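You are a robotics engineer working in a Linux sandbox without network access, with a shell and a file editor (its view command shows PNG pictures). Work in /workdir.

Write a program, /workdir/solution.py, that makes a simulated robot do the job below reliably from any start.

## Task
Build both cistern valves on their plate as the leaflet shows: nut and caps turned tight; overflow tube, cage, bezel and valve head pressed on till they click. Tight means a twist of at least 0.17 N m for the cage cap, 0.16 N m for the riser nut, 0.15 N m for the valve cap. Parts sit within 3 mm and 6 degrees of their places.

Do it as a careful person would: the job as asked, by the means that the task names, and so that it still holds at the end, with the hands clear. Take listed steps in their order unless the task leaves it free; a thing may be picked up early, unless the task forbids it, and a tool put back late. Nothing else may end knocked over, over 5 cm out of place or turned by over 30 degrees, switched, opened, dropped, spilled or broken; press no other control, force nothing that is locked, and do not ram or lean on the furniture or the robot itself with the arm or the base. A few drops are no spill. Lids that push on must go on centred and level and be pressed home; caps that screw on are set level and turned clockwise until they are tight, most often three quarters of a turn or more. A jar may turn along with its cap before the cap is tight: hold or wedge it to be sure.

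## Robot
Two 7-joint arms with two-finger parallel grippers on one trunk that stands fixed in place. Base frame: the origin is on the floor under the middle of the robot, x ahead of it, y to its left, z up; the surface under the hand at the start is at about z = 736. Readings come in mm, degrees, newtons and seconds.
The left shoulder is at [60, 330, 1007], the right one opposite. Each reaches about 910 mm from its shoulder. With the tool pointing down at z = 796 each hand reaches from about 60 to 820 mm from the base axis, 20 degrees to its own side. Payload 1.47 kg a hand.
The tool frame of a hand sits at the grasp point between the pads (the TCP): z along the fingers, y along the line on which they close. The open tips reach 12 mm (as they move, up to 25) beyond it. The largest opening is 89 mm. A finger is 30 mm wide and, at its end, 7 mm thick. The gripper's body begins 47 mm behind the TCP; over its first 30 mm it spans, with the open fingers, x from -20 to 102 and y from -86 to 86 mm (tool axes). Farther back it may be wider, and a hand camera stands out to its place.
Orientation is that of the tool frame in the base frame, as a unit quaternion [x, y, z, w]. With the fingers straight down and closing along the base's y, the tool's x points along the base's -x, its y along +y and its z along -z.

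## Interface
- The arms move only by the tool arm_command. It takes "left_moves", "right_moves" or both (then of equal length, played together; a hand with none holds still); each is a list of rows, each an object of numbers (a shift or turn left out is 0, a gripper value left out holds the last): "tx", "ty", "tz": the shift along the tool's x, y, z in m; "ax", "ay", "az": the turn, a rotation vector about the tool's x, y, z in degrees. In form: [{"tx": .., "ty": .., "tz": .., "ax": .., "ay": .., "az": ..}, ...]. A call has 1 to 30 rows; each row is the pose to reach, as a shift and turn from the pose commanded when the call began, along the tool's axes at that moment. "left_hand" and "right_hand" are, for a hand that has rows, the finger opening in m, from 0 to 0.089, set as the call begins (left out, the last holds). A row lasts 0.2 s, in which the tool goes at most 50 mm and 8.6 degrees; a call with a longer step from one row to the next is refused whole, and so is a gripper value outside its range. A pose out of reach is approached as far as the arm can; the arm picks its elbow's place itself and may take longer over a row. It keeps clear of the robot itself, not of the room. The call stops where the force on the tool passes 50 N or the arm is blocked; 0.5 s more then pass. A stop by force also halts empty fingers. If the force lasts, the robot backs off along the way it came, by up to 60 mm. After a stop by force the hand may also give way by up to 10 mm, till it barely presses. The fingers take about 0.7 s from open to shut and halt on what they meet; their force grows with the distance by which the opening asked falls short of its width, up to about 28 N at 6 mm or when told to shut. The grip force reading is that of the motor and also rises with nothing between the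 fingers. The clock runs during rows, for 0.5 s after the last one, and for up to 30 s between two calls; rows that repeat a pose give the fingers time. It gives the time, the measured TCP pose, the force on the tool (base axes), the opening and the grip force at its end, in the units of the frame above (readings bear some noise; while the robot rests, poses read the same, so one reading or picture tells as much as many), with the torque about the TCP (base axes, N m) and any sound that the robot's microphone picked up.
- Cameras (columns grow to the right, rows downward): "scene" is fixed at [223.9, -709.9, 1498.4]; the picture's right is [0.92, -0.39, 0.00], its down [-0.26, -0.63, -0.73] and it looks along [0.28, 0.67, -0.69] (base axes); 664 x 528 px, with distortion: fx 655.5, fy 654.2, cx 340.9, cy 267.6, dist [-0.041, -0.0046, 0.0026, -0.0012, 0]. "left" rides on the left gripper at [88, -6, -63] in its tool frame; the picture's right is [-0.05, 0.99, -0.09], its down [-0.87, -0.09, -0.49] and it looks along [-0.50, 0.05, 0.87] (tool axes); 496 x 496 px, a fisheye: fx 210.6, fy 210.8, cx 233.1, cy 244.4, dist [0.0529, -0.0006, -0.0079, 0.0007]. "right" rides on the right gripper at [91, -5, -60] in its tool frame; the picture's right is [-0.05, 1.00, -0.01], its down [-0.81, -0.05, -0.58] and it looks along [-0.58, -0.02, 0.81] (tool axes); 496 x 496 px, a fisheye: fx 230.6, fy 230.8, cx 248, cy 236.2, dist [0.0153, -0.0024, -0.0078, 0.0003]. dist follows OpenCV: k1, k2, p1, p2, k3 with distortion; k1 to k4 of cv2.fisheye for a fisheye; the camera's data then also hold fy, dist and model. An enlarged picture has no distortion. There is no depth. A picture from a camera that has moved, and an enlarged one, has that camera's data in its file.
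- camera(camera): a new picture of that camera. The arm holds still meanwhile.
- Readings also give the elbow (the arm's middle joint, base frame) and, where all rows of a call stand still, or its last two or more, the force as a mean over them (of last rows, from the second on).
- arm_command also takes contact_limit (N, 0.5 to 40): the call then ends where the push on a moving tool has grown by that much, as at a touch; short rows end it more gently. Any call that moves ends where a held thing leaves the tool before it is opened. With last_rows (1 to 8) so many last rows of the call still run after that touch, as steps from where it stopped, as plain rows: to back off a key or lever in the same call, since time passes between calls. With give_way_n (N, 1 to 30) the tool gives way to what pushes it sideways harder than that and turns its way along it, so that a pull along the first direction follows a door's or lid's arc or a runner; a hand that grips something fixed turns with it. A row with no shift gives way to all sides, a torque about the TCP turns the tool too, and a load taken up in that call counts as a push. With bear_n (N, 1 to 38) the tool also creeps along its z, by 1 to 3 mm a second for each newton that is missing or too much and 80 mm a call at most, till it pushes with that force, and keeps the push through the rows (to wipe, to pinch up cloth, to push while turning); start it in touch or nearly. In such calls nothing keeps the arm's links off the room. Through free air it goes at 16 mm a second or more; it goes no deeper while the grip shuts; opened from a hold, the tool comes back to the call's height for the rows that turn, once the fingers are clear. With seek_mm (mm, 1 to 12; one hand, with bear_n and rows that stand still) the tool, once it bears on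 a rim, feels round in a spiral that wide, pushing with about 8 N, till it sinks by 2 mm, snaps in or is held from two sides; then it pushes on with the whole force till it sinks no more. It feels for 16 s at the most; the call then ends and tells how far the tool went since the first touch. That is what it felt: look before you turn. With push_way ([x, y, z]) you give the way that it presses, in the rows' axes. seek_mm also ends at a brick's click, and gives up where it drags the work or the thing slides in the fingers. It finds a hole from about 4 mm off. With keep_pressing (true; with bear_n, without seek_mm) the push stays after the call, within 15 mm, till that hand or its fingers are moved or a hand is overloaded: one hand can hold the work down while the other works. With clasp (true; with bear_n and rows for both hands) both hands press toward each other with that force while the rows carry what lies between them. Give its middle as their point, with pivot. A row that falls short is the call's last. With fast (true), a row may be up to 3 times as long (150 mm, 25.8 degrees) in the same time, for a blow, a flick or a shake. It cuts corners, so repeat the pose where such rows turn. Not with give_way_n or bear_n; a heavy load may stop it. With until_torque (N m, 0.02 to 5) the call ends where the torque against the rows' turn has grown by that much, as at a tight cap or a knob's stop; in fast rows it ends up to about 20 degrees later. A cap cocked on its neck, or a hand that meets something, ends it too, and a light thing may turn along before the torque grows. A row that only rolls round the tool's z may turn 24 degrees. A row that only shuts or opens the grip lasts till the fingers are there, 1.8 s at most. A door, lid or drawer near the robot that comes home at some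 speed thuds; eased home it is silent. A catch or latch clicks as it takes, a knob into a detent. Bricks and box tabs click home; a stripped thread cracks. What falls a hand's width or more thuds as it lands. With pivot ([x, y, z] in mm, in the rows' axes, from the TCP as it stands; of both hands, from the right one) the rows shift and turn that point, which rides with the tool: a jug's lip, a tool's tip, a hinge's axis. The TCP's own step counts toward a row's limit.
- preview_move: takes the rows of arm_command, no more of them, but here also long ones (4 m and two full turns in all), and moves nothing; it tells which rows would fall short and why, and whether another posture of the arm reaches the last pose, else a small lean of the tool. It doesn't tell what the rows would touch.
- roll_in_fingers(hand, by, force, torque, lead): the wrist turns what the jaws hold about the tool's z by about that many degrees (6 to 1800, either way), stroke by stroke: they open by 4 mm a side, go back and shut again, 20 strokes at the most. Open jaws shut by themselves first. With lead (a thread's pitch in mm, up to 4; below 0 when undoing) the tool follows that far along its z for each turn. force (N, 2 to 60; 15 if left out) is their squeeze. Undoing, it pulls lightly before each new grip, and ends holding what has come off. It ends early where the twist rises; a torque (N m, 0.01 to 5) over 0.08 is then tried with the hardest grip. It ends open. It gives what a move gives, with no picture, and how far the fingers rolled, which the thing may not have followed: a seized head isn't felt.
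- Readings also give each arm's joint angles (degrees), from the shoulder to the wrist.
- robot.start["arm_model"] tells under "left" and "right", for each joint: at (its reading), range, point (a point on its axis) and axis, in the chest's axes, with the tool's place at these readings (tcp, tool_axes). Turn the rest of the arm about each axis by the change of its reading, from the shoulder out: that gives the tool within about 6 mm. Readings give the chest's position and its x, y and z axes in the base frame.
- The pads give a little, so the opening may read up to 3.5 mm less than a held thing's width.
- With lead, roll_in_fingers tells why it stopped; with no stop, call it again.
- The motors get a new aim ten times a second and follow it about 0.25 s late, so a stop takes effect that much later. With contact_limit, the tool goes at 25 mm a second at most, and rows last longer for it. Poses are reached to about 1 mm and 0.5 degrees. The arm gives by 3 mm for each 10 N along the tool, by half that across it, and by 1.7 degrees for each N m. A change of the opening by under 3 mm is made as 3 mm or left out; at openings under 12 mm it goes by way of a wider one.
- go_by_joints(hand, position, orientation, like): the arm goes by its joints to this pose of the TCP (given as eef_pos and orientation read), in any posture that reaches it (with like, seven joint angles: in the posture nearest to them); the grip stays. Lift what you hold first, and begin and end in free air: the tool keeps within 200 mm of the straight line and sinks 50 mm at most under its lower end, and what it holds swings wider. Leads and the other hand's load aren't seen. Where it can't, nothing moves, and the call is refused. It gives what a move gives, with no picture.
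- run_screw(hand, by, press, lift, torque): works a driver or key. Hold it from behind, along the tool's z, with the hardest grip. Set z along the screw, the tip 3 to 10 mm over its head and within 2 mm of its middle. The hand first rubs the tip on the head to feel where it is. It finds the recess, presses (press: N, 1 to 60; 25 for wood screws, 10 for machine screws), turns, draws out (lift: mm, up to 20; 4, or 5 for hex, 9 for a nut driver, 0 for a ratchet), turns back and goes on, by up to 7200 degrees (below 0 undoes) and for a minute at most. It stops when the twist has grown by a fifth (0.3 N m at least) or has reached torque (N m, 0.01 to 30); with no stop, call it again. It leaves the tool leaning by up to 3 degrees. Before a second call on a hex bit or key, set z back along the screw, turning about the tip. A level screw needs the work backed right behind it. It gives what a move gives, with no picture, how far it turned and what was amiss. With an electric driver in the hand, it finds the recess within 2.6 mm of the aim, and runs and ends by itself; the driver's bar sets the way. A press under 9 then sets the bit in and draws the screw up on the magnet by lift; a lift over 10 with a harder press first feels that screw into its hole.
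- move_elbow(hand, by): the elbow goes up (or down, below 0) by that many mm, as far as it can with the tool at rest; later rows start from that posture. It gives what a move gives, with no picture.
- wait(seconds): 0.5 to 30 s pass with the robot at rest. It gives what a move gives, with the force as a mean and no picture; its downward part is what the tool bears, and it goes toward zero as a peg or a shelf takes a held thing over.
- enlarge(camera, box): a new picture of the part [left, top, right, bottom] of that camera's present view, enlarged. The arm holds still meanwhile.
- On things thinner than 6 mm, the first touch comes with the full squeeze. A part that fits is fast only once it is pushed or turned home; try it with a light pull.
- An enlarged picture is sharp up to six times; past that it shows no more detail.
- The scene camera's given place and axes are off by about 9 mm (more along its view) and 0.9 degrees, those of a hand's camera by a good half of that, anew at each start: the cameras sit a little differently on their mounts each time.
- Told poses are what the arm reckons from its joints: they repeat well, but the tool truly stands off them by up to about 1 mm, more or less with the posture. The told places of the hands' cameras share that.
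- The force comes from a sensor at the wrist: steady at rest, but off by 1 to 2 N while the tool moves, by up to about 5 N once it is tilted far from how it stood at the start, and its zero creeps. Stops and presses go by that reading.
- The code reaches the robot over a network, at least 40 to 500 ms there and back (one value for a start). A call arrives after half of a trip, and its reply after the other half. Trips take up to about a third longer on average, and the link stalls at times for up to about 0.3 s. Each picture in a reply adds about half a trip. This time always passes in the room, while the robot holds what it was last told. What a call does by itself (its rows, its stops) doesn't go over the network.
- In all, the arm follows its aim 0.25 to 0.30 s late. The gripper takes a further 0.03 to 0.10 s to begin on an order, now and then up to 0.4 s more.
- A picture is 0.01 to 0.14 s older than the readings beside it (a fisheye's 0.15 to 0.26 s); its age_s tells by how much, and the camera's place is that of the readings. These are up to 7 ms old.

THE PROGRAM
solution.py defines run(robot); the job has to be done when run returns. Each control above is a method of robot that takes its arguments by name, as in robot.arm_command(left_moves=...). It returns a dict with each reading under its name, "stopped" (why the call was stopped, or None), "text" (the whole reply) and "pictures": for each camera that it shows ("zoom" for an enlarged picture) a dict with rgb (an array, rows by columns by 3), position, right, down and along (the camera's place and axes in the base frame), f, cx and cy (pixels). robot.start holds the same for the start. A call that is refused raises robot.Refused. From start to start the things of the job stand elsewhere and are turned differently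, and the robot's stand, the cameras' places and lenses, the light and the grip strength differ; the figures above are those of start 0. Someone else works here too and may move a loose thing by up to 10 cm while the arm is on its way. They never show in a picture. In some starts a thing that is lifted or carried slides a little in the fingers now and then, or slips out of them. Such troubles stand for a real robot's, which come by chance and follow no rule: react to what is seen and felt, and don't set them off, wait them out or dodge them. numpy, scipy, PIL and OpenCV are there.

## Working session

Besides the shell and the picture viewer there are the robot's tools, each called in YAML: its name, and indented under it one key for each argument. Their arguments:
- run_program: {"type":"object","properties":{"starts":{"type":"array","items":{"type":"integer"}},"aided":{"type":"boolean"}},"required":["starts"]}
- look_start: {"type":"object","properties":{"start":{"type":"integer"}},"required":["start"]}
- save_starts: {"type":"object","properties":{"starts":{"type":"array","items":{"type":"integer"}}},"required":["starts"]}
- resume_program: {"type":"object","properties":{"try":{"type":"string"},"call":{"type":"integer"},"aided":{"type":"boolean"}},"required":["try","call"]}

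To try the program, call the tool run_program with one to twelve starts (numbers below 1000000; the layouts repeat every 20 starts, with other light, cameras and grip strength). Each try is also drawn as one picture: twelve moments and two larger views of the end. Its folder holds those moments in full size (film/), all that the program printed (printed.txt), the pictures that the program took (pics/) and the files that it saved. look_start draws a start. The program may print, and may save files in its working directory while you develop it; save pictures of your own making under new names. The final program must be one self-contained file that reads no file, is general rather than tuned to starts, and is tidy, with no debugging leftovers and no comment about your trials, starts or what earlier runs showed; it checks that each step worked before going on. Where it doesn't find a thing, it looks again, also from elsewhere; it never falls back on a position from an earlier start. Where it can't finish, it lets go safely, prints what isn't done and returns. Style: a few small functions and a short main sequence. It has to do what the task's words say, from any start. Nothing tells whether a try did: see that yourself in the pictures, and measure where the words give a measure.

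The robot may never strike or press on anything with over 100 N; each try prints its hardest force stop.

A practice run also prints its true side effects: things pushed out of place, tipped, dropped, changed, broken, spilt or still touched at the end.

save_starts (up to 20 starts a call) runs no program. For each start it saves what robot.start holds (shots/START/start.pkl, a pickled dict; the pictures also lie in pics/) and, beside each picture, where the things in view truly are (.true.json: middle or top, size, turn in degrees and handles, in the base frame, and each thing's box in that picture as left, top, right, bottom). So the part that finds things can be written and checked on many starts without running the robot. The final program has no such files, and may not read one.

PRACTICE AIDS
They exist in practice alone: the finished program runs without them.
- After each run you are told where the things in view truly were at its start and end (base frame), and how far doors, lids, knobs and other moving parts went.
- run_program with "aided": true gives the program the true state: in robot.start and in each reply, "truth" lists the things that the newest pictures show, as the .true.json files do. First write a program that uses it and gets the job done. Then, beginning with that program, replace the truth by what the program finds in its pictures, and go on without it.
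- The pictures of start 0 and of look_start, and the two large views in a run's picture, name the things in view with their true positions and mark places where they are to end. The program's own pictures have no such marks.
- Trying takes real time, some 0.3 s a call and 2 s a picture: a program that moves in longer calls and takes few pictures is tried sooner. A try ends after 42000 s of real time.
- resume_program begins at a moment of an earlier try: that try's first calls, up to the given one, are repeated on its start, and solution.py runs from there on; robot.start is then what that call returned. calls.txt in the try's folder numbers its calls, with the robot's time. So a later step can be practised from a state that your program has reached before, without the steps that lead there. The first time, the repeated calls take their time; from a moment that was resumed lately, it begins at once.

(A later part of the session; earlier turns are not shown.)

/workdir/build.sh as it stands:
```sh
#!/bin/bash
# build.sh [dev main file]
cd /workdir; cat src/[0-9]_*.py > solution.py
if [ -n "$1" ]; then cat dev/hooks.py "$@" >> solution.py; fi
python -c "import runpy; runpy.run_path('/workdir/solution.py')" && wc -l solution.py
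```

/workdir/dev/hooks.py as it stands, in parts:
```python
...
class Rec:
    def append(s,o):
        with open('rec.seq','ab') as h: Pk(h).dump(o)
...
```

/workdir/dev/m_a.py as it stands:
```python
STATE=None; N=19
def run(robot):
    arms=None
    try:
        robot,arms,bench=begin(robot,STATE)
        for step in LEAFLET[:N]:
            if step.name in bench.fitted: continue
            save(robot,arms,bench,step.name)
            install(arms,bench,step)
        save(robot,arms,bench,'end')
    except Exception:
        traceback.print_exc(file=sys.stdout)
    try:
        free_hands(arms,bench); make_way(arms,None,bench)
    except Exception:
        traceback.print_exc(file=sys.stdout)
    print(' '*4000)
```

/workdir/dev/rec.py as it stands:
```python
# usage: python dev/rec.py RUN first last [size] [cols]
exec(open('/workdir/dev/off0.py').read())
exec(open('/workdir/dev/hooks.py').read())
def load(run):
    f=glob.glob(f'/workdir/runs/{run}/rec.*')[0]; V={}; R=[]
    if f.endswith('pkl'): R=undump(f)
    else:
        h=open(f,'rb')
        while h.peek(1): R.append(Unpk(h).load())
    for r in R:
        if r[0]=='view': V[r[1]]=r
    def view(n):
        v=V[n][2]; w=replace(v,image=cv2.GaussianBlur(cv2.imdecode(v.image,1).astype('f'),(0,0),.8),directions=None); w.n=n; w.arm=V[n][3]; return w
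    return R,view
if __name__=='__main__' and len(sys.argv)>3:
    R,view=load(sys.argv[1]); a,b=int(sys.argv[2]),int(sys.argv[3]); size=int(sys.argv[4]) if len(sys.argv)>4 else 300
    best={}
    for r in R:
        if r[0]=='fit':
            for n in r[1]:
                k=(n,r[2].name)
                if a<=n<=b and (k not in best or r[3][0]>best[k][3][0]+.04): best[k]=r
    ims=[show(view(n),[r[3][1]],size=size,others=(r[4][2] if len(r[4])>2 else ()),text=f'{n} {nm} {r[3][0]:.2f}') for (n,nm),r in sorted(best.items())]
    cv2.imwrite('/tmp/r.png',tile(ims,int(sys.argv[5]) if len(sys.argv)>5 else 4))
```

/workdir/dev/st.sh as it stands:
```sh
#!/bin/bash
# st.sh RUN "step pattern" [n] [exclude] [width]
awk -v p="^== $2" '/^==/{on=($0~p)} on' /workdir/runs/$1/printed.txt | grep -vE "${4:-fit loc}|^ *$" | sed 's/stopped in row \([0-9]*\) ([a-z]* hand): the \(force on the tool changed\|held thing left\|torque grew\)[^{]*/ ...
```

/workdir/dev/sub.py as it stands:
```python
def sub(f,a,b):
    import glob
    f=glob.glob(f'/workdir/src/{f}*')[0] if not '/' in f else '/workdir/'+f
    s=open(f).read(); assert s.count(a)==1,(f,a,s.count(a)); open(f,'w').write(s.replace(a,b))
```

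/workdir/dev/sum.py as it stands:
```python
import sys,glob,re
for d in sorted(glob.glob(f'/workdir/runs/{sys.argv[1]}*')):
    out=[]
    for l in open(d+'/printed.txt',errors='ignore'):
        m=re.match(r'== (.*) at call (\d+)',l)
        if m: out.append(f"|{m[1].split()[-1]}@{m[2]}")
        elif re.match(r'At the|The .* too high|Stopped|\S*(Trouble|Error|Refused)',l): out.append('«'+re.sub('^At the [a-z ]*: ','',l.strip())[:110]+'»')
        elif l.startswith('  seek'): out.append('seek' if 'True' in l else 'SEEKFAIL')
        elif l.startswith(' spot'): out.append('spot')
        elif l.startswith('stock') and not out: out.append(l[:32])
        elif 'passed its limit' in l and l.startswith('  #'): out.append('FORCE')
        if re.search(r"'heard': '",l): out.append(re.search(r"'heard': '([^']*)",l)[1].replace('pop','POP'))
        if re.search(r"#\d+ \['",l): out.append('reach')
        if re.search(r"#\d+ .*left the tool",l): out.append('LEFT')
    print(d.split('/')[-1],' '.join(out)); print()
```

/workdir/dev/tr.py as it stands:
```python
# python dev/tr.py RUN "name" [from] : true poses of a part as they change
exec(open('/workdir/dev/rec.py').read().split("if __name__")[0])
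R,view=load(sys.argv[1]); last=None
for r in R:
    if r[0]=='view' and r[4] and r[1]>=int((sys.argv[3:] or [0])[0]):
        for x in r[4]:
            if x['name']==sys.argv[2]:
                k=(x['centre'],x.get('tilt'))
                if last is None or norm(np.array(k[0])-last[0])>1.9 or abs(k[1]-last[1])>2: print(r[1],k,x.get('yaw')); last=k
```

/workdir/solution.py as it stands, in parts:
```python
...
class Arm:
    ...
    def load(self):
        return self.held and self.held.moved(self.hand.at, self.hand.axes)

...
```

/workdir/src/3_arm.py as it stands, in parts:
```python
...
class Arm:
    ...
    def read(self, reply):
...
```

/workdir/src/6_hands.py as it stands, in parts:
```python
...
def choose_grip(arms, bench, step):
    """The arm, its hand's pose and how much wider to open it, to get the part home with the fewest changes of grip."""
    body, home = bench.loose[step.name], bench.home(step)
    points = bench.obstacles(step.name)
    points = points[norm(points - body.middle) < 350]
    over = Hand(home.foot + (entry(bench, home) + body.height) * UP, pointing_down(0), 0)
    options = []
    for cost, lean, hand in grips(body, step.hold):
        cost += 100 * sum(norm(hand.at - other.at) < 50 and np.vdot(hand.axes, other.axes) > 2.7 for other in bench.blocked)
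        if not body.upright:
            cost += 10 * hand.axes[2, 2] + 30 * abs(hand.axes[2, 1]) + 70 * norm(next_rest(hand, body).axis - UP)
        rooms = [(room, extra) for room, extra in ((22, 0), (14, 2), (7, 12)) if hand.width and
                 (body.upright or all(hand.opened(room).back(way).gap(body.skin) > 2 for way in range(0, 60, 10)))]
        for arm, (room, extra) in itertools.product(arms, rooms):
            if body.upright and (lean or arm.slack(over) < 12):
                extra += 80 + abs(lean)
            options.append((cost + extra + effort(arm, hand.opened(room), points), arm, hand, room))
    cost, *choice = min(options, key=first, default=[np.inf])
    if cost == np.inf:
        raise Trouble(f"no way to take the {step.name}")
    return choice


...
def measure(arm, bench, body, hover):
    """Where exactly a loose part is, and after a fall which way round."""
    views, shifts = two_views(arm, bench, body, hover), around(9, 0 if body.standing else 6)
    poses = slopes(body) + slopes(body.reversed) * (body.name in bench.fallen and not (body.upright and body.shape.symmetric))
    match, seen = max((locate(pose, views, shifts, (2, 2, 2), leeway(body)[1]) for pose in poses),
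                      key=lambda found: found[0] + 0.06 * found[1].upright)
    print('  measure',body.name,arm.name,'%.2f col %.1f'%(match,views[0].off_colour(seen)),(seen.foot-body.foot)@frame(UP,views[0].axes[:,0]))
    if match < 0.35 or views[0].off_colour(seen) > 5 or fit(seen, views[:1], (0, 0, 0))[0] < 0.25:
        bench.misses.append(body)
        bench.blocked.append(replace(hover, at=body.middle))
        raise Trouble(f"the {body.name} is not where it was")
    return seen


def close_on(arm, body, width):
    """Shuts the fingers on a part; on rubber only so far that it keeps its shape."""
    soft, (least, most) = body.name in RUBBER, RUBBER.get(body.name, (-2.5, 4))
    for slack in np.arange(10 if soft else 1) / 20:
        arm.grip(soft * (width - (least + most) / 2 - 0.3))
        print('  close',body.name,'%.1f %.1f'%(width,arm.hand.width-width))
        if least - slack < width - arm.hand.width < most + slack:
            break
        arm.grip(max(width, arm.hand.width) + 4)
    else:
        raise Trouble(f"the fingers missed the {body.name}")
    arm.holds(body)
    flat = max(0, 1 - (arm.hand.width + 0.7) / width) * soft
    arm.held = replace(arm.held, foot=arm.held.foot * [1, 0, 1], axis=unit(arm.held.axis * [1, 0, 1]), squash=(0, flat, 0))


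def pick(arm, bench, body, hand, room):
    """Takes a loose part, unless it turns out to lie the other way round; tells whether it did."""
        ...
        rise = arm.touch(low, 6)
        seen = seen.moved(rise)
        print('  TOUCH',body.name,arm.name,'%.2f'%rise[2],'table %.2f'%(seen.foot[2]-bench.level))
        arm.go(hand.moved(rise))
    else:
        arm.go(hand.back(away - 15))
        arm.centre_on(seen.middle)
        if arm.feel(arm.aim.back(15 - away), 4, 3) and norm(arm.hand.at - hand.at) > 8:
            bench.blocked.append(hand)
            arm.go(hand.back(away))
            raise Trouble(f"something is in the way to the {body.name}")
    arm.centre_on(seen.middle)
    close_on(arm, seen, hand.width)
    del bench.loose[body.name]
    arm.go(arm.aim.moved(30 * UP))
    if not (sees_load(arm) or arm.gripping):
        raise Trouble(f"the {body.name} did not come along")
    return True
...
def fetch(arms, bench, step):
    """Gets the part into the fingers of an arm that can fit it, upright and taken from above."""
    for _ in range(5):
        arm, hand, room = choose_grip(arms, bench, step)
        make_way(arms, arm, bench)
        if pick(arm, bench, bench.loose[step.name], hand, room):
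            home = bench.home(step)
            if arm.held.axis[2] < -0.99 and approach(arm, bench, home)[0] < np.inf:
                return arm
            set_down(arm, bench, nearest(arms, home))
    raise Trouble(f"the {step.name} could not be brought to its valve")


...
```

View /tmp/r.png

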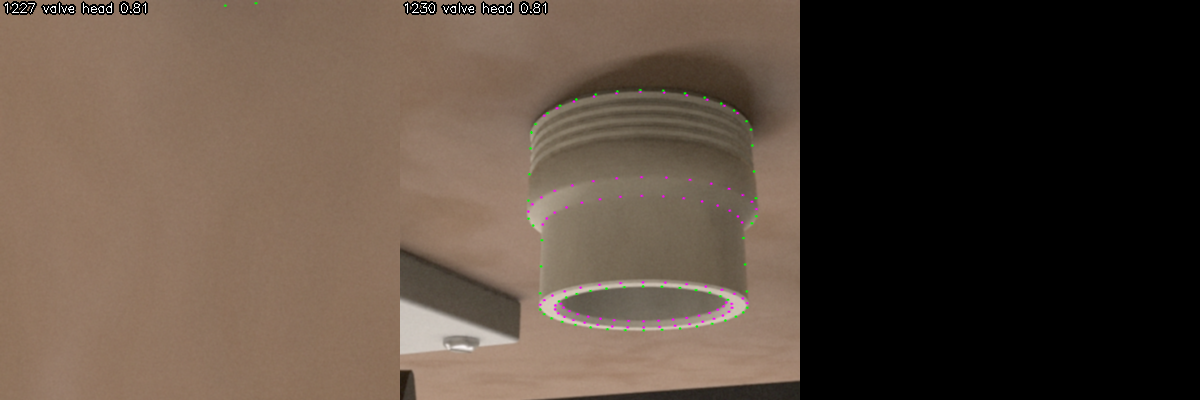

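```bash
cd /workdir && dev/st.sh 077_start50 "fill float" 30 "" 300; python dev/tr.py 077_start50 "fill float" | tail -12; cat src/4_survey.py
```

```text
== fill float at call 881 1531s
 grip right [265.06 -386.31 777.51] [0. -0. -64.65] w 50.9 22
 measure fill float right 0.90 col 2.1 [-2.38 0.15 -0.16]
 #890 1553s arm_ r {'contact_limit': 3} 11 [268.0 -385.8 751.7] F [0.0 0.9 2.5] M [-0.14 0.02 0.01] w 73.3 0.3 row9 force on the tool changed 
 press #892 [2. 751.8] 57.6:8(0,2) 57.7:2(1,0) drift [0.4 0.]
 TOUCH fill float right -0.13 table -0.19
 #896 1562s arm_ r {'right_hand': 0.0} 1 [268.3 -386.0 771.4] F [0.6 1.2 1.7] M [-0.14 0.1 0.0] w 50.4 28.3 
 close fill float 50.9 -0.5
 LOAD fill float right 0.86 [0.15 0.08 0.35]
 held [-0.18 0.15 37.1] [0.4 -0.13] [([0.0 -0.0 5.9] 0)]
 #900 1572s arm_ r {} 7 [387.3 -236.9 916.4] F [0.6 0.7 1.7] M [-0.08 0.1 0.01] w 0.0 19.1 row7 held thing left {'heard': 'thud'}
At the fill float: the right arm was stopped on its way.
 LOAD fill float right 0.06 [0.25 -0.07 0.02]
 held [-0.18 0.15 37.1] [0.4 -0.13] [([202.2 131.1 158.0] 33)]
stock 8 level 740.2 scale 0.982 centre button [245. -513. 753.]; diaphragm [558. -481. 747.]; valve head [375. -173. 754.]; ring button [298. -243. 751.]; valve cap [497. -344. 749.]; valve cage [706. 196. 772.]; cage cap [604. -37. 752.]; button bezel [321. -139. 754.]
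stock 8 level 740.2 scale 0.982 centre button [245. -513. 753.]; diaphragm [558. -481. 747.]; valve head [375. -173. 754.]; ring button [298. -243. 751.]; valve cap [497. -344. 749.]; valve cage [706. 196. 772.]; cage cap [604. -37. 752.]; button bezel [321. -139. 754.]
stock 8 level 740.2 scale 0.982 centre button [245. -513. 753.]; diaphragm [558. -481. 747.]; valve head [375. -173. 754.]; ring button [298. -243. 751.]; valve cap [497. -344. 749.]; valve cage [706. 196. 772.]; cage cap [604. -37. 752.]; button bezel [321. -139. 754.]
stock 9 level 740.2 scale 0.982 centre button [245. -513. 753.]; diaphragm [558. -481. 747.]; valve head [375. -173. 754.]; ring button [298. -243. 751.]; valve cap [497. -344. 749.]; valve cage [706. 196. 772.]; cage cap [604. -37. 752.]; button bezel [321. -139. 754.]; fill float [423. -202. 777.]
 grip right [412.32 -200.89 783.8] [-5.57 -56.75 -25.67] w 50.9 22
 measure fill float right 0.40 col 2.3 [0.51 -38.94 3.47]
At the fill float: the fill float is not where it was.
 fit [982] 0.71 riser pipe [458.27 -184.87 776.38] ax[-0.11 0.23] s0.982
 after 0.24 col 3.0 [0.27 -0.1 29.91] right fill float hid 0.71
stock 8 level 740.2 scale 0.982 centre button [245. -513. 753.]; diaphragm [558. -481. 747.]; valve head [375. -173. 754.]; ring button [298. -243. 751.]; valve cap [497. -344. 749.]; valve cage [706. 196. 772.]; cage cap [604. -37. 752.]; button bezel [321. -139. 754.]
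stock 8 level 740.2 scale 0.982 centre button [245. -513. 753.]; diaphragm [558. -481. 747.]; valve head [375. -173. 754.]; ring button [298. -243. 751.]; valve cap [497. -344. 749.]; valve cage [706. 196. 772.]; cage cap [604. -37. 752.]; button bezel [321. -139. 754.]
stock 8 level 740.2 scale 0.982 centre button [245. -513. 753.]; diaphragm [558. -481. 747.]; valve head [375. -173. 754.]; ring button [298. -243. 751.]; valve cap [497. -344. 749.]; valve cage [706. 196. 772.]; cage cap [604. -37. 752.]; button bezel [321. -139. 754.]
stock 8 level 740.2 scale 0.982 centre button [245. -513. 753.]; diaphragm [558. -481. 747.]; valve head [375. -173. 754.]; ring button [298. -243. 751.]; valve cap [497. -344. 749.]; valve cage [706. 196. 772.]; cage cap [604. -37. 752.]; button bezel [321. -139. 754.]
At the fill float: the fill float is nowhere to be seen.
 fit [1057] 0.68 riser pipe [458.23 -184.97 776.27] ax[-0.11 0.23] s0.982
 after 0.21 col 3.3 [-0.32 -0.14 29.17] right fill float hid 0.68
1089 ([186.0, -349.0, 746.0], 37) -101.0
1109 ([187.0, -347.0, 746.0], 37) -101.0
1135 ([187.0, -345.0, 746.0], 37) -101.0
1164 ([187.0, -342.0, 746.0], 37) -101.0
1184 ([187.0, -340.0, 746.0], 37) -101.0
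1210 ([187.0, -338.0, 746.0], 37) -101.0
1229 ([187.0, -336.0, 746.0], 37) -101.0
1249 ([187.0, -334.0, 746.0], 37) -101.0
1267 ([187.0, -332.0, 746.0], 37) -101.0
1296 ([187.0, -330.0, 745.0], 37) -101.0
1314 ([187.0, -328.0, 745.0], 38) -101.0
1337 ([187.0, -326.0, 745.0], 37) -101.0


# ---------------------------------------------------------------- what lies where

CELL = 1.5
PLATE = grid(np.linspace(-117.3, 126.7, 50), np.linspace(-57.2, 57.2, 24), [0])  # from between its two posts
PLATE_HEIGHT = 11.2


def bare_table(views, ground):
    """Which of the ground points show as smooth table in some view."""
    bare = np.zeros(ground.shape[:2], bool)
    for view in views:
        edges = norm(view.sample(view.edge_map(ground[0, 0]), ground)) + 0 * view.sample(view.image, ground)[..., 0]
        labels = ndimage.label(ndimage.binary_erosion(edges < 0.15 + 3 * np.nanmedian(edges)))[0]
        bare |= ndimage.binary_dilation(labels == np.bincount(labels.ravel())[1:].argmax() + 1, iterations=2)
    return bare


def grown(mask, by):
    if by < 0:
        return ~grown(~mask, -by)
    return ndimage.distance_transform_edt(~mask) * CELL <= by


def rests(name, scale, fallen):
    """The ways in which a part can rest on the origin."""
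    upright = Body(name, np.zeros(3), UP, scale)
    sides = list(lying(name, scale, range(0, 360, 4 if upright.height > 60 else 8)))
    return [upright] + [upright.reversed] * (fallen and not upright.shape.symmetric) + sides * bool(fallen or upright.shape.height > 95)


def sightings(poses, views, cells, covered):
    """The likeliest places of a part among the cells: [(match, body, the view that shows it best)]."""
    found = []
    for pose in poses:
        places = cells
        for end in () if pose.standing else (pose.foot, pose.top):
            places = places[covered(places + 0.8 * end)]
        patches = (places // [70, 70, 5]) @ [100, 1, 10000]
        for patch in np.unique(patches):
            shifts = places[patches == patch]
            body = pose.moved(shifts.mean(0))
            near = sorted(views, key=lambda view: norm(view.eye - body.foot))[:4]
            near = [view for view in near if view.shows(body.middle[None])[0]]
            found += [(*search(body, near[:2], shifts - shifts.mean(0)), near)] if near else []
    return [(*max((fit(pose, near[:3], *leeway(body)) for pose in slopes(body)), key=first), near[0])
            for _, body, near in sorted(found, key=first)[-10:]]


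def slopes(body):
    """The body, and if it lies, also at the other slopes that a rib or the plate's edge under it would give."""
    return [body.spun(angle * unit(np.cross(UP, body.axis))) for angle in ([0] if body.standing else [0, -4, 4, -8, 8])]


def leeway(body):
    """How far the place and the tilt of a part on the table may be off its first guess."""
    return ((3, 3, 0.7), 0) if body.standing else ((3, 3, 3), 5)


class Bench:
    """What is known of the table and of the things on it."""

    def __init__(self):
        self.level, self.scale = 740.0, 1.0
        self.fitted, self.loose = {}, {}
        self.clicks = 0  # how many the fitted parts have given
        self.hands = []  # that hold a valve meanwhile
        self.fallen = set()  # the parts that have left the fingers, and may now lie any way
        self.misses = []  # sightings that a closer look did not bear out
        self.blocked = []  # grips that the hand did not get to, or from which the part did not show
        self.clutter = self.spots = np.zeros((0, 3))

    @property
    def plate(self):
        seat, inlet = self.fitted["seat"].foot, self.fitted["inlet"].foot
        return (seat + inlet) / 2 + self.scale * PLATE @ frame(UP, seat - inlet).T

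    def obstacles(self, *but):
        bodies = [body for name, body in {**self.fitted, **self.loose}.items() if name not in but]
        return np.vstack([self.clutter] + [thing.skin for thing in bodies + self.hands])

    def beside(self, body):
        """The obstacles other than the body and the valve that it is on."""
        return self.obstacles(body.name, *[other.name for other in self.stack(body)])

    def home(self, step):
        """The part of this step where it belongs."""
        post = self.fitted[step.post]
        level = min(body.foot[2] for body in (post, *self.stack(post))) + step.level * self.scale
        return Body(step.name, post.top * FLAT + level * UP, UP, self.scale)

    def stack(self, body):
        """The other fitted things on the same axis."""
        return [other for other in self.fitted.values()
                if other.name != body.name and norm((other.foot - body.foot) * FLAT) < 30]

    def recentre(self, post):
        """Notes where a fitted thing was just seen, and the rest of its valve with it."""
        level = self.fitted[post.name].foot[2]
        for body in self.stack(post):
            self.fitted[body.name] = replace(body, foot=post.foot + (body.foot[2] - level) * UP, axis=UP)
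        self.fitted[post.name] = post

    def take_stock(self, views, names, least=0.12):
        """Finds the named parts in the overviews, and at first what else there is to keep clear of."""
        xs, ys = np.arange(100, 1040, CELL), np.arange(-750, 750, CELL)
        ground = grid(xs, ys, [self.level]).reshape(len(xs), len(ys), 3)
        bare = ~grown(grown(~bare_table(views, ground), -2), 2)
        plate = cKDTree(self.plate[:, :2]).query(ground[..., :2], distance_upper_bound=4)[0] < 4
        large = grown(grown(~bare & ~plate, -60), 64)
        covered = grown(grown(~bare & ~plate & ~large, 18), -16)
        cells, wide = ground[grown(covered, -4)], grown(covered | plate, 3)
        if self.fallen & set(names):
            posts = np.array([self.fitted[post].foot for post in ("seat", "inlet")])
            deck = ground[plate] * FLAT + posts[0] * UP
            cells = np.vstack([cells, deck[(norm(deck[:, None] - posts) > [42, 22]).all(1)]])

        def is_covered(points):
            return wide[tuple(np.clip(((points - ground[0, 0])[:, :2] / CELL).astype(int), 0, [len(xs) - 1, len(ys) - 1]).T)]

        guesses = []
        for name in names:
            poses = rests(name, self.scale, name in self.fallen)
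            for match, body, view in sightings(poses, views, cells, is_covered):
                doubt = sum(miss.name == name and overlap(miss, body) for miss in self.misses)
                doubt += 0.5 * (name in self.fallen and not body.upright)
                guesses.append((match - 0.03 * view.off_colour(body) ** 2 - 0.1 * doubt, body))
        for score, body in sorted(guesses, key=first, reverse=True):
            if score > least and body.name not in self.loose and not any(overlap(body, b) for b in self.loose.values()):
                self.loose[body.name] = body
        if len(self.spots):
            return
        known = [self.plate]
        for body in self.loose.values():
            eye = min((view.eye for view in views), key=lambda eye: norm(eye - body.middle))
            known += [body.skin, eye + (body.skin - eye) * (self.level - eye[2]) / (body.skin - eye)[:, 2:]]
        known = cKDTree(np.vstack(known)[:, :2])
        odd = ground[::3, ::3][(~bare & ~large)[::3, ::3]]
        odd = odd[known.query(odd[:, :2])[0] > 14] + 13 * UP
        depth = np.cumsum(ndimage.maximum_filter1d(large, 30, 1) & (xs[:, None] > self.plate[:, 0].max()), 0) * CELL
        leaflet = (ground + 2.4 * depth[..., None] * UP)[::3, ::8][((depth > 0) & (depth < 120))[::3, ::8]]
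        self.clutter = np.vstack([self.plate, odd, leaflet[abs(leaflet[:, 1] - self.plate[:, 1].mean()) < 450]])
        self.spots = ground[::16, ::16][grown(~large & ~plate, -45)[::16, ::16]]


def overlap(a, b):
    """Whether two parts would have to be in each other."""
    cores = [np.linspace(body.foot, body.top, 9)[2:-2] * FLAT for body in (a, b)]
    return norm(cores[0][:, None] - cores[1]).min() < 0.6 * (a.radius + b.radius)
```

View /workdir/runs/077_start50/film.png

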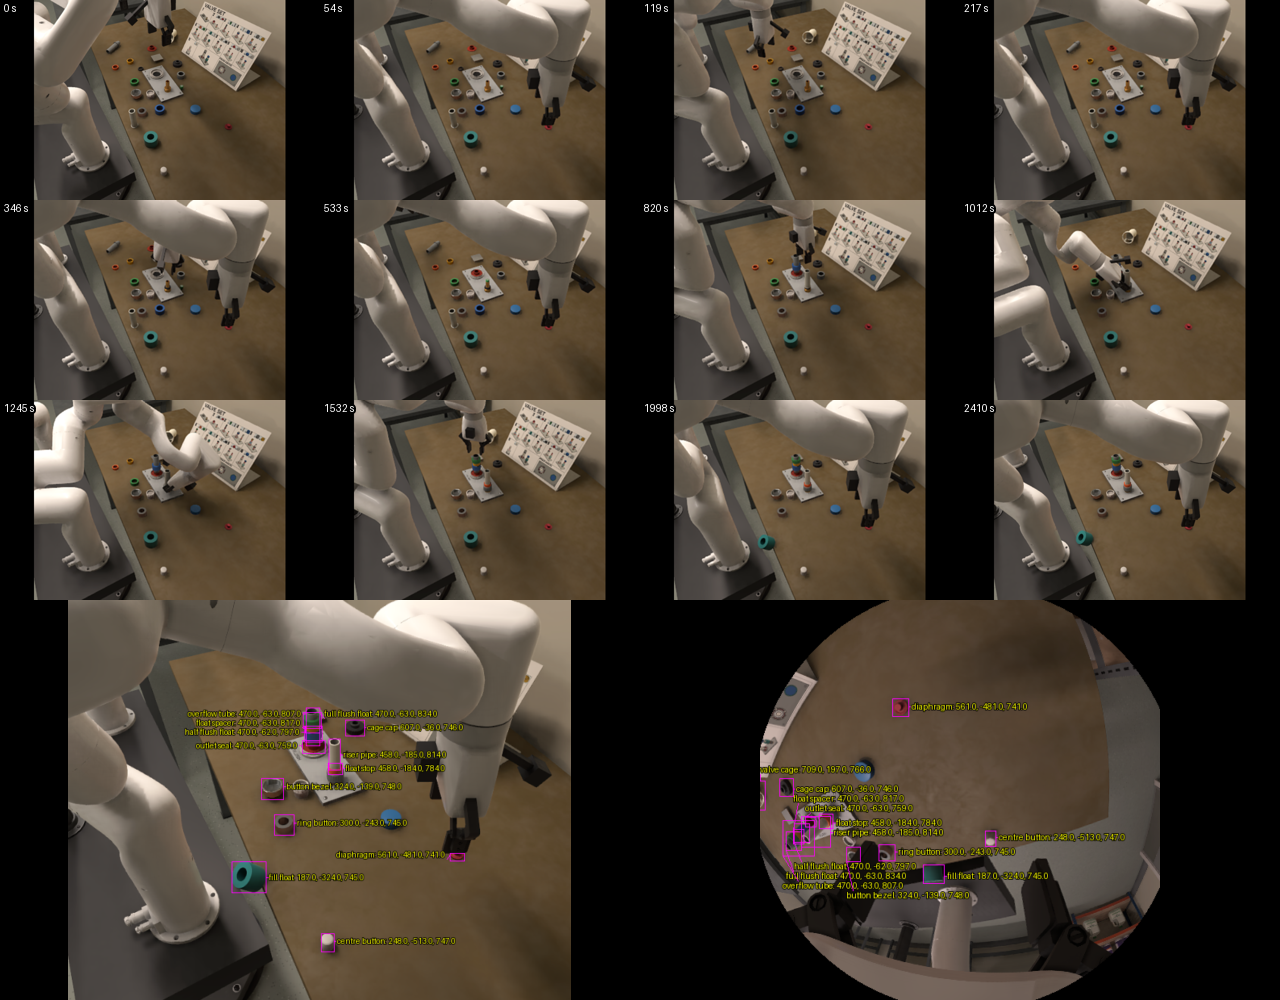

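```bash
cd /workdir && cat > /tmp/e.py <<'E'
exec(open('/workdir/dev/sub.py').read())
sub('6_','''RUBBER.get(body.name, (-2.5, 4))''','''RUBBER.get(body.name, (-2.5, 4) if body.upright else (-8, 8))''')
sub('6_','''        bench.blocked.append(replace(hover, at=body.middle))
''','')
sub('6_','''            bench.blocked.append(hand)
''','')
sub('6_','''        if pick(arm, bench, bench.loose[step.name], hand, room):
''','''        bench.failed.append(hand)  # until it has gone without trouble
        taken = pick(arm, bench, bench.loose[step.name], hand, room)
        bench.failed.pop()
        if taken:
''')
sub('6_','bench.blocked','bench.failed')
sub('4_','''self.blocked = []  # grips that the hand did not get to, or from which the part did not show''','''self.failed = []  # grips that did not work''')
E
python /tmp/e.py; grep -n blocked src/*; dev/st.sh 077_start45 "riser nut" 48 "fit loc|stock|^ *[-0-9]*:" 200; dev/st.sh 077_start57 "valve cage" 60 "fit loc|stock|held|LOAD" 300
```

```text
== riser nut at call 568 778s
 grip left [338.58 126.04 780.58] [0. 0. -3.79] w 42.1 22
 measure riser nut left 0.83 col 0.5 [1.06 -0.4 -0.91]
 #577 795s arm_ l {'contact_limit': 3} 11 [337.4 125.2 763.3] F [-0.3 -0.3 0.7] M [0.06 -0.02 0.0] w 64.5 0.1 row9 force on the tool changed 
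 press #579 [2. 753.06] 58.9:5(-2,1) 59.1:1(-0,0) drift [0.1 -0.1]
 TOUCH riser nut left 0.05 table 0.01
 #581 800s arm_ l {'left_hand': 0.0} 1 [337.5 125.6 783.5] F [-0.3 -0.3 0.0] M [0.03 -0.03 0.0] w 42.3 28.5 
 close riser nut 42.1 0.2
 LOAD riser nut left 0.84 [-0.63 0.59 -0.04]
 held [0.83 -0.63 40.18] [-0.08 0.09] []
 #584 804s arm_ l {} 13 [434.6 -78.5 939.5] F [0.0 -0.3 -0.1] M [0.04 0.0 0.0] w 0.0 21.6 row13 held thing left {'heard': 'thud'}
At the riser nut: the left arm was stopped on its way.
 LOAD riser nut left 0.04 [-0.04 0.01 -0.01]
 held [0.83 -0.63 40.18] [-0.08 0.09] []
 grip right [364.19 -89.37 780.99] [0. 0. 11.65] w 42.1 22
 measure riser nut right 0.79 col 0.2 [0.46 -0.23 -0.33]
 #616 866s arm_ r {'contact_limit': 3} 11 [365.2 -90.6 763.0] F [-1.3 -0.4 0.7] M [0.08 -0.2 0.01] w 63.6 0.0 row9 force on the tool changed 
 press #618 [2. 754.05] 59.1:6(-1,-0) 59.2:1(0,-0) drift [0. -0.1]
 TOUCH riser nut right -0.84 table 0.11
 #622 872s arm_ r {'right_hand': 0.0} 1 [365.4 -90.0 783.5] F [-1.2 0.2 0.3] M [-0.03 -0.17 -0.01] w 42.0 28.0 
 close riser nut 42.1 -0.1
 #623 873s arm_ r {} 3 [364.6 -89.8 813.8] F [-1.1 0.2 0.3] M [-0.02 -0.15 0.0] w 15.6 3.1 row3 held thing left 
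At the riser nut: the right arm did not get where it should.
 LOAD riser nut right 0.09 [0.3 0.02 0.04]
 held [-0.64 -0. 40.44] [0.1 0.] []
 spot [340.37 -5.57 779.59] [0.08 -0.07 0.63]
 grip right [340.5 -5.72 779.71] [0. 0. 0.86] w 42.1 22
 measure riser nut right 0.01 col 2.4 [0.04 -0.08 0.07]
At the riser nut: the riser nut is not where it was.
 fit [639] 0.68 riser pipe [507.83 -137.66 779.48] ax[0. -0.] s1.076
 after 0.23 col 0.6 [0.05 -0.1 -0.57] right riser nut hid 0.68
 grip right [371.75 -99.33 780.8] [0. 0. -6.5] w 42.1 22
 measure riser nut right 0.81 col 0.4 [0.73 -0.22 -0.92]
 #668 958s arm_ r {'contact_limit': 3} 11 [372.8 -99.6 763.1] F [-1.4 0.0 0.5] M [0.03 -0.22 0.0] w 63.9 0.0 row9 force on the tool changed 
 press #670 [2. 753.27] 59.3:4(0,0) 59.5:1(0,-0) drift [-0.9 -1.1]
 TOUCH riser nut right 0.24 table 0.41
 #672 962s arm_ r {'right_hand': 0.0} 1 [372.1 -100.8 784.0] F [-1.3 0.0 0.2] M [0.02 -0.19 0.0] w 42.0 27.9 
 close riser nut 42.1 -0.1
 LOAD riser nut right 0.84 [0.4 0.23 -0.05]
 held [0.55 0.42 40.7] [0.08 0.01] []
 measure riser pipe right 0.82 [-0.24 -0.37 -0.78]
 LOAD riser nut right 0.81 [-0.19 0.12 0.11]
 held [0.68 0.24 40.59] [0.18 -0.] []
 lower #699 [29.5 114.05 92.96 13.] 116.6<0.3> 115.3<1.0> 115.5<0.6> 113.6<0.5>0(1) 113.9<0.6>0(1) 112.4<0.8> 111.7<0.9> 110.6<1.0> 95.2<0.3> 95.2<0.7> 93.8<0.5> 93.2<0.8> 92.0<0.5> 90.9<0.5> 90.0<0.9
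 put_on riser nut [-0.26 -0.12 29.39] low 29.5 rise 114.0
 fit [702] 0.12 riser pipe [507.54 -137.82 778.69] ax[0.12 -0.12] s1.076
 after 0.69 col 0.5 [0.65 -0.03 15.43] right riser nut hid 0.12
 strokes right [20. 34.64 128.2] 180
== valve cage at call 1056 1530s
 grip left [480.46 356.4 776.72] [22.29 -41.83 24.1] w 54.2 22
 measure valve cage left 0.56 col 0.2 [-1.39 -3.11 1.07]
 #1065 1552s arm_ l {'left_hand': 0.0} 1 [476.7 356.3 787.9] F [-1.0 0.6 0.4] M [-0.09 0.02 -0.12] w 54.0 27.8 
 close valve cage 54.2 -0.2
 spot [512.17 410.96 838.21] [-51.13 21.3 57.21]
 #1071 1566s arm_ l {'contact_limit': 3} 19 [511.7 411.0 849.6] F [-1.2 0.4 4.3] M [0.43 -0.35 0.15] w 54.0 27.7 row13 force on the tool changed 
 grip left [507.52 402.18 839.35] [0. 0. 0.84] w 54.2 22
 measure valve cage left 0.71 col 0.7 [-0.34 0.94 0.43]
 #1086 1592s arm_ l {'left_hand': 0.0} 1 [508.1 402.5 850.1] F [-0.5 0.0 1.4] M [0.0 -0.06 0.0] w 53.2 27.9 
 close valve cage 54.2 -1.0
 measure seat left 0.54 [0.58 -1.67 -0.76]
 #1106 1620s arm_ l {'contact_limit': 3} 13 [523.8 113.2 932.5] F [-0.5 0.1 1.4] M [-0.05 -0.09 -0.01] w 44.8 27.3 row8 force on the tool changed 
 lower #1106 [-4. 116.92 8.18 2.] 119.1<0.4> 117.5<0.2>0(1) 118.0<0.2> 116.8<0.1> 115.5<0.1> 115.3<0.8> 114.1<0.1> 112.8<0.9> 30.7<0.4>1(0) end [0.61 -0.2]
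 press #1110 [6. 918.72] 21.6:4(0,-1) 21.5:7(0,-1) 21.1:8(0,0) 21.9:2(1,-0) drift [-1.1 0.4]
 press #1114 [6. 918.72] 18.5:1(-0,-0) drift [-0.8 0.5]
 seek True [523.9 113.3 918.52]
 lower #1122 [-4. 116.92 8.18 2.] 10.7<0.3> 9.3<0.3> 9.3<0.4> 7.6<0.3>0(1) 6.7<0.2>0(1) 6.4<0.5>0(1) 6.3<0.5>2(1) 6.2<0.5>4(0) end [0.21 0.46]
 press #1126 [6. 892.4] 97.2:6(1,-0) 97.2:9(1,-1) 96.9:11(1,-0) 97.2:2(0,-0) drift [-1.2 0.2]
 #1129 1644s arm_ l {'contact_limit': 2} 7 [525.9 111.3 908.1] F [-1.6 0.3 1.1] M [0.09 0.05 0.0] w 44.8 27.3 row3 force on the tool changed 
 press #1133 [6. 892.4] 97.1:4(-1,1) 97.0:7(-0,1) 97.0:10(-1,1) 96.8:2(-0,0) drift [-0.2 1.1]
 #1136 1652s arm_ l {'contact_limit': 2} 6 [524.5 112.7 908.1] F [-0.6 0.1 0.9] M [-0.03 -0.05 -0.01] w 44.8 27.4 row3 force on the tool changed 
 press #1140 [6. 892.4] 97.3:4(1,0) 97.1:7(1,0) 97.0:10(2,0) 97.2:1(0,-0) drift [-0.3 0.3]
 #1143 1659s arm_ l {'contact_limit': 2} 6 [525.7 113.2 908.1] F [-0.5 -1.0 1.0] M [-0.09 0.04 -0.01] w 44.8 27.2 row3 force on the tool changed 
 press #1146 [6. 892.4] 97.1:4(-1,1) 97.1:8(-1,0) 97.2:2(-0,1) drift [-0.5 -0.3]
 #1149 1665s arm_ l {'contact_limit': 2} 6 [524.7 111.3 908.3] F [-0.4 0.0 1.2] M [-0.03 -0.07 -0.01] w 44.8 27.6 row3 force on the tool changed 
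 press #1153 [6. 892.4] 97.3:4(-0,0) 97.2:7(1,1) 97.1:8(1,1) 97.4:2(1,1) drift [-0.1 0.4]
 #1156 1673s arm_ l {'contact_limit': 2} 6 [525.1 112.1 908.1] F [-0.6 -0.8 1.3] M [-0.18 -0.13 0.0] w 44.8 27.9 row3 force on the tool changed 
 press #1160 [6. 892.4] 96.9:4(1,0) 96.9:7(1,-0) 96.9:10(1,-1) 97.0:3(2,-1) drift [-0.4 1.2]
 #1163 1680s arm_ l {'contact_limit': 2} 7 [525.2 111.6 908.0] F [-0.7 0.1 1.0] M [-0.04 -0.09 -0.01] w 44.8 27.3 row3 force on the tool changed 
 press #1166 [6. 892.4] 97.1:4(-1,0) 97.0:7(0,1) 97.1:2(1,0) drift [-0.1 0.3]
 #1168 1686s arm_ l {'contact_limit': 3} 4 [526.7 111.4 909.1] F [-1.5 0.2 0.2] M [0.09 0.09 -0.01] w 44.8 27.7 row4 force on the tool changed 
 #1169 1687s arm_ l {'contact_limit': 2} 6 [526.8 111.6 908.3] F [-2.1 0.6 0.3] M [0.1 0.09 -0.01] w 44.8 27.4 row3 force on the tool changed 
 press #1172 [6. 892.4] 97.3:4(-0,1) 97.2:7(-1,1) 97.5:2(-0,1) drift [0.3 -0.1]
 #1175 1694s arm_ l {'contact_limit': 2} 6 [523.7 112.8 908.3] F [0.6 0.1 1.6] M [-0.05 -0.03 -0.01] w 44.8 27.6 row3 force on the tool changed 
 press #1179 [6. 892.4] 97.5:4(0,0) 97.4:6(1,0) 97.3:9(1,-0) 97.3:1(0,-0) drift [-0.7 0.4]
 #1182 1701s arm_ l {'contact_limit': 2} 6 [526.7 113.3 908.3] F [-1.3 -1.4 1.2] M [-0.15 0.04 -0.01] w 44.8 27.7 row3 force on the tool changed 
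 press #1186 [6. 892.4] 97.4:4(-0,-0) 97.3:6(-0,0) 97.1:10(-1,-1) 97.4:3(0,-0) drift [-0.3 -0.3]
 #1189 1709s arm_ l {'contact_limit': 2} 6 [524.2 110.5 908.2] F [1.1 -0.2 1.0] M [-0.06 -0.17 -0.01] w 44.8 27.2 row3 force on the tool changed 
 press #1193 [6. 892.4] 97.3:4(-0,-0) 97.2:7(1,1) 97.0:10(-0,1) 97.6:2(0,0) drift [-1.1 0.3]
 #1196 1717s arm_ l {'contact_limit': 2} 6 [523.7 114.0 908.1] F [0.9 -1.8 0.5] M [-0.22 -0.07 -0.02] w 44.8 27.9 row4 force on the tool changed 
 press #1200 [6. 892.4] 97.0:3(0,-1) 97.0:6(1,-1) 97.1:9(2,-1) 97.2:1(-1,-1) drift [0.3 -0.7]
 #1202 1724s arm_ l {'contact_limit': 3} 6 [524.8 110.6 908.3] F [-1.4 0.6 1.1] M [0.09 0.11 0.0] w 44.8 28.3 row6 force on the tool changed 
 #1203 1726s arm_ l {'contact_limit': 2} 6 [525.0 110.5 908.3] F [-1.1 0.8 1.1] M [0.05 0.1 -0.01] w 44.8 27.8 row4 force on the tool changed 
 press #1207 [6. 892.4] 97.3:4(0,0) 97.2:7(1,1) 97.3:10(-1,1) 97.5:2(-1,-0) drift [0.8 0.1]
 seek False [525.5 111.9 897.82]
At the valve cage: the valve cage does not go on.
 spot [509.83 377.31 874.27] [0.16 -0.16 -6.17]
 #1214 1744s arm_ l {'contact_limit': 3} 19 [510.8 377.4 886.0] F [0.0 -0.2 0.9] M [0.04 0.01 0.0] w 44.8 27.1 row12 force on the tool changed 
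 grip left [508.87 377.44 839.35] [0. 0. 3.97] w 54.2 22
 measure valve cage left 0.69 col 0.7 [4.53 -1.16 0.47]
 #1225 1764s arm_ l {'left_hand': 0.0} 1 [509.1 372.7 851.0] F [-0.4 -0.1 1.2] M [0.02 -0.04 -0.01] w 54.0 27.5 
 close valve cage 54.2 -0.2
 measure seat left 0.56 [-0.04 0.56 0.7]
 #1255 1802s arm_ l {'contact_limit': 3} 1 [523.5 112.9 873.2] F [-0.5 -0.1 1.0] M [0.02 -0.03 -0.01] w 54.0 27.3 row1 force on the tool changed 
 lower #1255 [-4. 116.92 8.18 2.] 118.7<0.3> 118.7<0.7> 117.3<0.4>0(1) 115.9<0.3>0(1) 115.9<0.8> 114.5<0.4> 114.6<1.1> 113.1<0.6> 11.0<0.3> 9.4<0.2> 9.6<1.0> 8.0<1.0> 6.9<0.4> 5.7<0.5> 5.5<0.6> 4.2<0.4>-1(1) 2.9<0.7> 2.9<0.5> 2.0<0.4> end [0.36 0.13]
 #1264 1810s arm_ l {} 1 [523.2 113.1 871.9] F [-2.8 2.2 25.6] M [-0.02 -0.14 -0.03] w 54.0 28.2 {'heard': 'snap'}
 press #1265 [28. 856.4] 62.3:4(1,0) 62.2:7(1,-0) 62.2:9(1,0) 62.2:11(1,0) 62.1:14(1,0) 62.1:16(1,-0) 62.0:19(1,-0) 62.0:22(-1,-0) 61.1:26(-4,1)snap 60.7:-0(2,0) drift [-0.3 0.3]
 put_on valve cage [1.2 -0.44 0.33] low -4.0 rise 116.9
 fit [1270] 0.19 seat [523. 113.94 750.5] ax[0. 0.] s1.084
```

```bash
cd /workdir && ./build.sh dev/m_a.py && python -m pyflakes solution.py 2>/dev/null | head; python -c "
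import pickle,glob
s=pickle.load(open(glob.glob('shots/*/start.pkl')[0],'rb')); print([k for k in s])"
```

```text
1768 solution.py
['stopped', 'text', 'clock', 'left_eef_pos', 'left_orientation', 'left_force', 'left_moment', 'left_grip_width', 'left_grip_force', 'left_joint angles', 'left_elbow', 'right_eef_pos', 'right_orientation', 'right_force', 'right_moment', 'right_grip_width', 'right_grip_force', 'right_joint angles', 'right_elbow', 'chest position', 'chest axes', 'pictures', 'arm_model']
```

run_program:
  starts: [55]
  aided: true

```text
start 55: the program ran to its end; ended at 2887 s after 1718 calls; force stops 0; side effects: none; picture: runs/078_start55/film.png
truly, at the start (base frame, mm): outlet seal middle [568.0, -288.0, 756.0], turned -83.0 degrees; half flush float middle [690.0, 582.0, 760.0], turned 0.0 degrees; float spacer middle [437.0, -20.0, 756.0], turned 2.0 degrees; full flush float middle [421.0, 110.0, 756.0], turned 158.0 degrees; ring button middle [484.0, 356.0, 759.0], turned 59.0 degrees; centre button middle [793.0, 349.0, 760.0], turned 55.0 degrees; cone washer middle [520.0, -213.0, 751.0], turned 30.0 degrees; grit filter middle [617.0, -133.0, 758.0], turned 69.0 degrees; riser pipe middle [737.0, -199.0, 793.0], turned -159.0 degrees; float stop middle [453.0, -366.0, 754.0], turned 150.0 degrees; fill float middle [710.0, 108.0, 767.0], turned 175.0 degrees; diaphragm middle [774.0, 5.0, 755.0], turned 5.0 degrees; overflow tube middle [441.0, 459.0, 764.0], turned -120.0 degrees; valve cage middle [849.0, 507.0, 781.0], turned -27.0 degrees; cage cap middle [500.0, 86.0, 759.0], turned -157.0 degrees; button bezel middle [605.0, 349.0, 762.0], turned 22.0 degrees
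truly, at the end (base frame, mm): outlet seal middle [610.0, 154.0, 773.0], turned -34.0 degrees; half flush float middle [610.0, 154.0, 812.0], turned -45.0 degrees; float spacer middle [610.0, 153.0, 834.0], turned 17.0 degrees; full flush float middle [611.0, 154.0, 851.0], turned 174.0 degrees; ring button middle [610.0, 153.0, 916.0], turned 43.0 degrees; centre button middle [611.0, 153.0, 917.0], turned 31.0 degrees; cone washer middle [612.0, 26.0, 780.0], turned 102.0 degrees; grit filter middle [611.0, 26.0, 815.0], turned 84.0 degrees; riser pipe middle [612.0, 26.0, 830.0], turned -98.0 degrees; float stop middle [611.0, 26.0, 799.0], turned -161.0 degrees; fill float middle [611.0, 26.0, 826.0], turned 130.0 degrees; diaphragm middle [612.0, 25.0, 890.0], turned 35.0 degrees; overflow tube middle [610.0, 154.0, 823.0], turned -69.0 degrees; valve cage middle [610.0, 153.0, 826.0], turned 51.0 degrees; cage cap middle [610.0, 153.0, 888.0], turned -18.0 degrees; button bezel middle [610.0, 153.0, 905.0], turned 7.0 degrees
```

```bash
cd /workdir && cat > dev/s.sh <<'E'
#!/bin/bash
cd /workdir; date; for r in "$@"; do python dev/sum.py $r | sed 's/|[a-z]*@[0-9]* \(|[a-z]*@[0-9]* \)*\(|[a-z]*@[0-9]*\)/\2/g' | grep . | cut -c1-900; grep -l "click is missing" runs/${r}_*/printed.txt; done; true
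E
chmod +x dev/s.sh; dev/s.sh 078
```

```text
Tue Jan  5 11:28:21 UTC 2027
078_start55 stock 19 level 739.8 scale 1.021 |seal@200 spot LEFT |filter@274 seek |tube@337 spot snap |cage@990 spot spot snap LEFT |head@1127 snap |cap@1177 seek |diaphragm@1314 spot |bezel@1378 snap |button@1613 seek |button@1655 spot |end@1716
```

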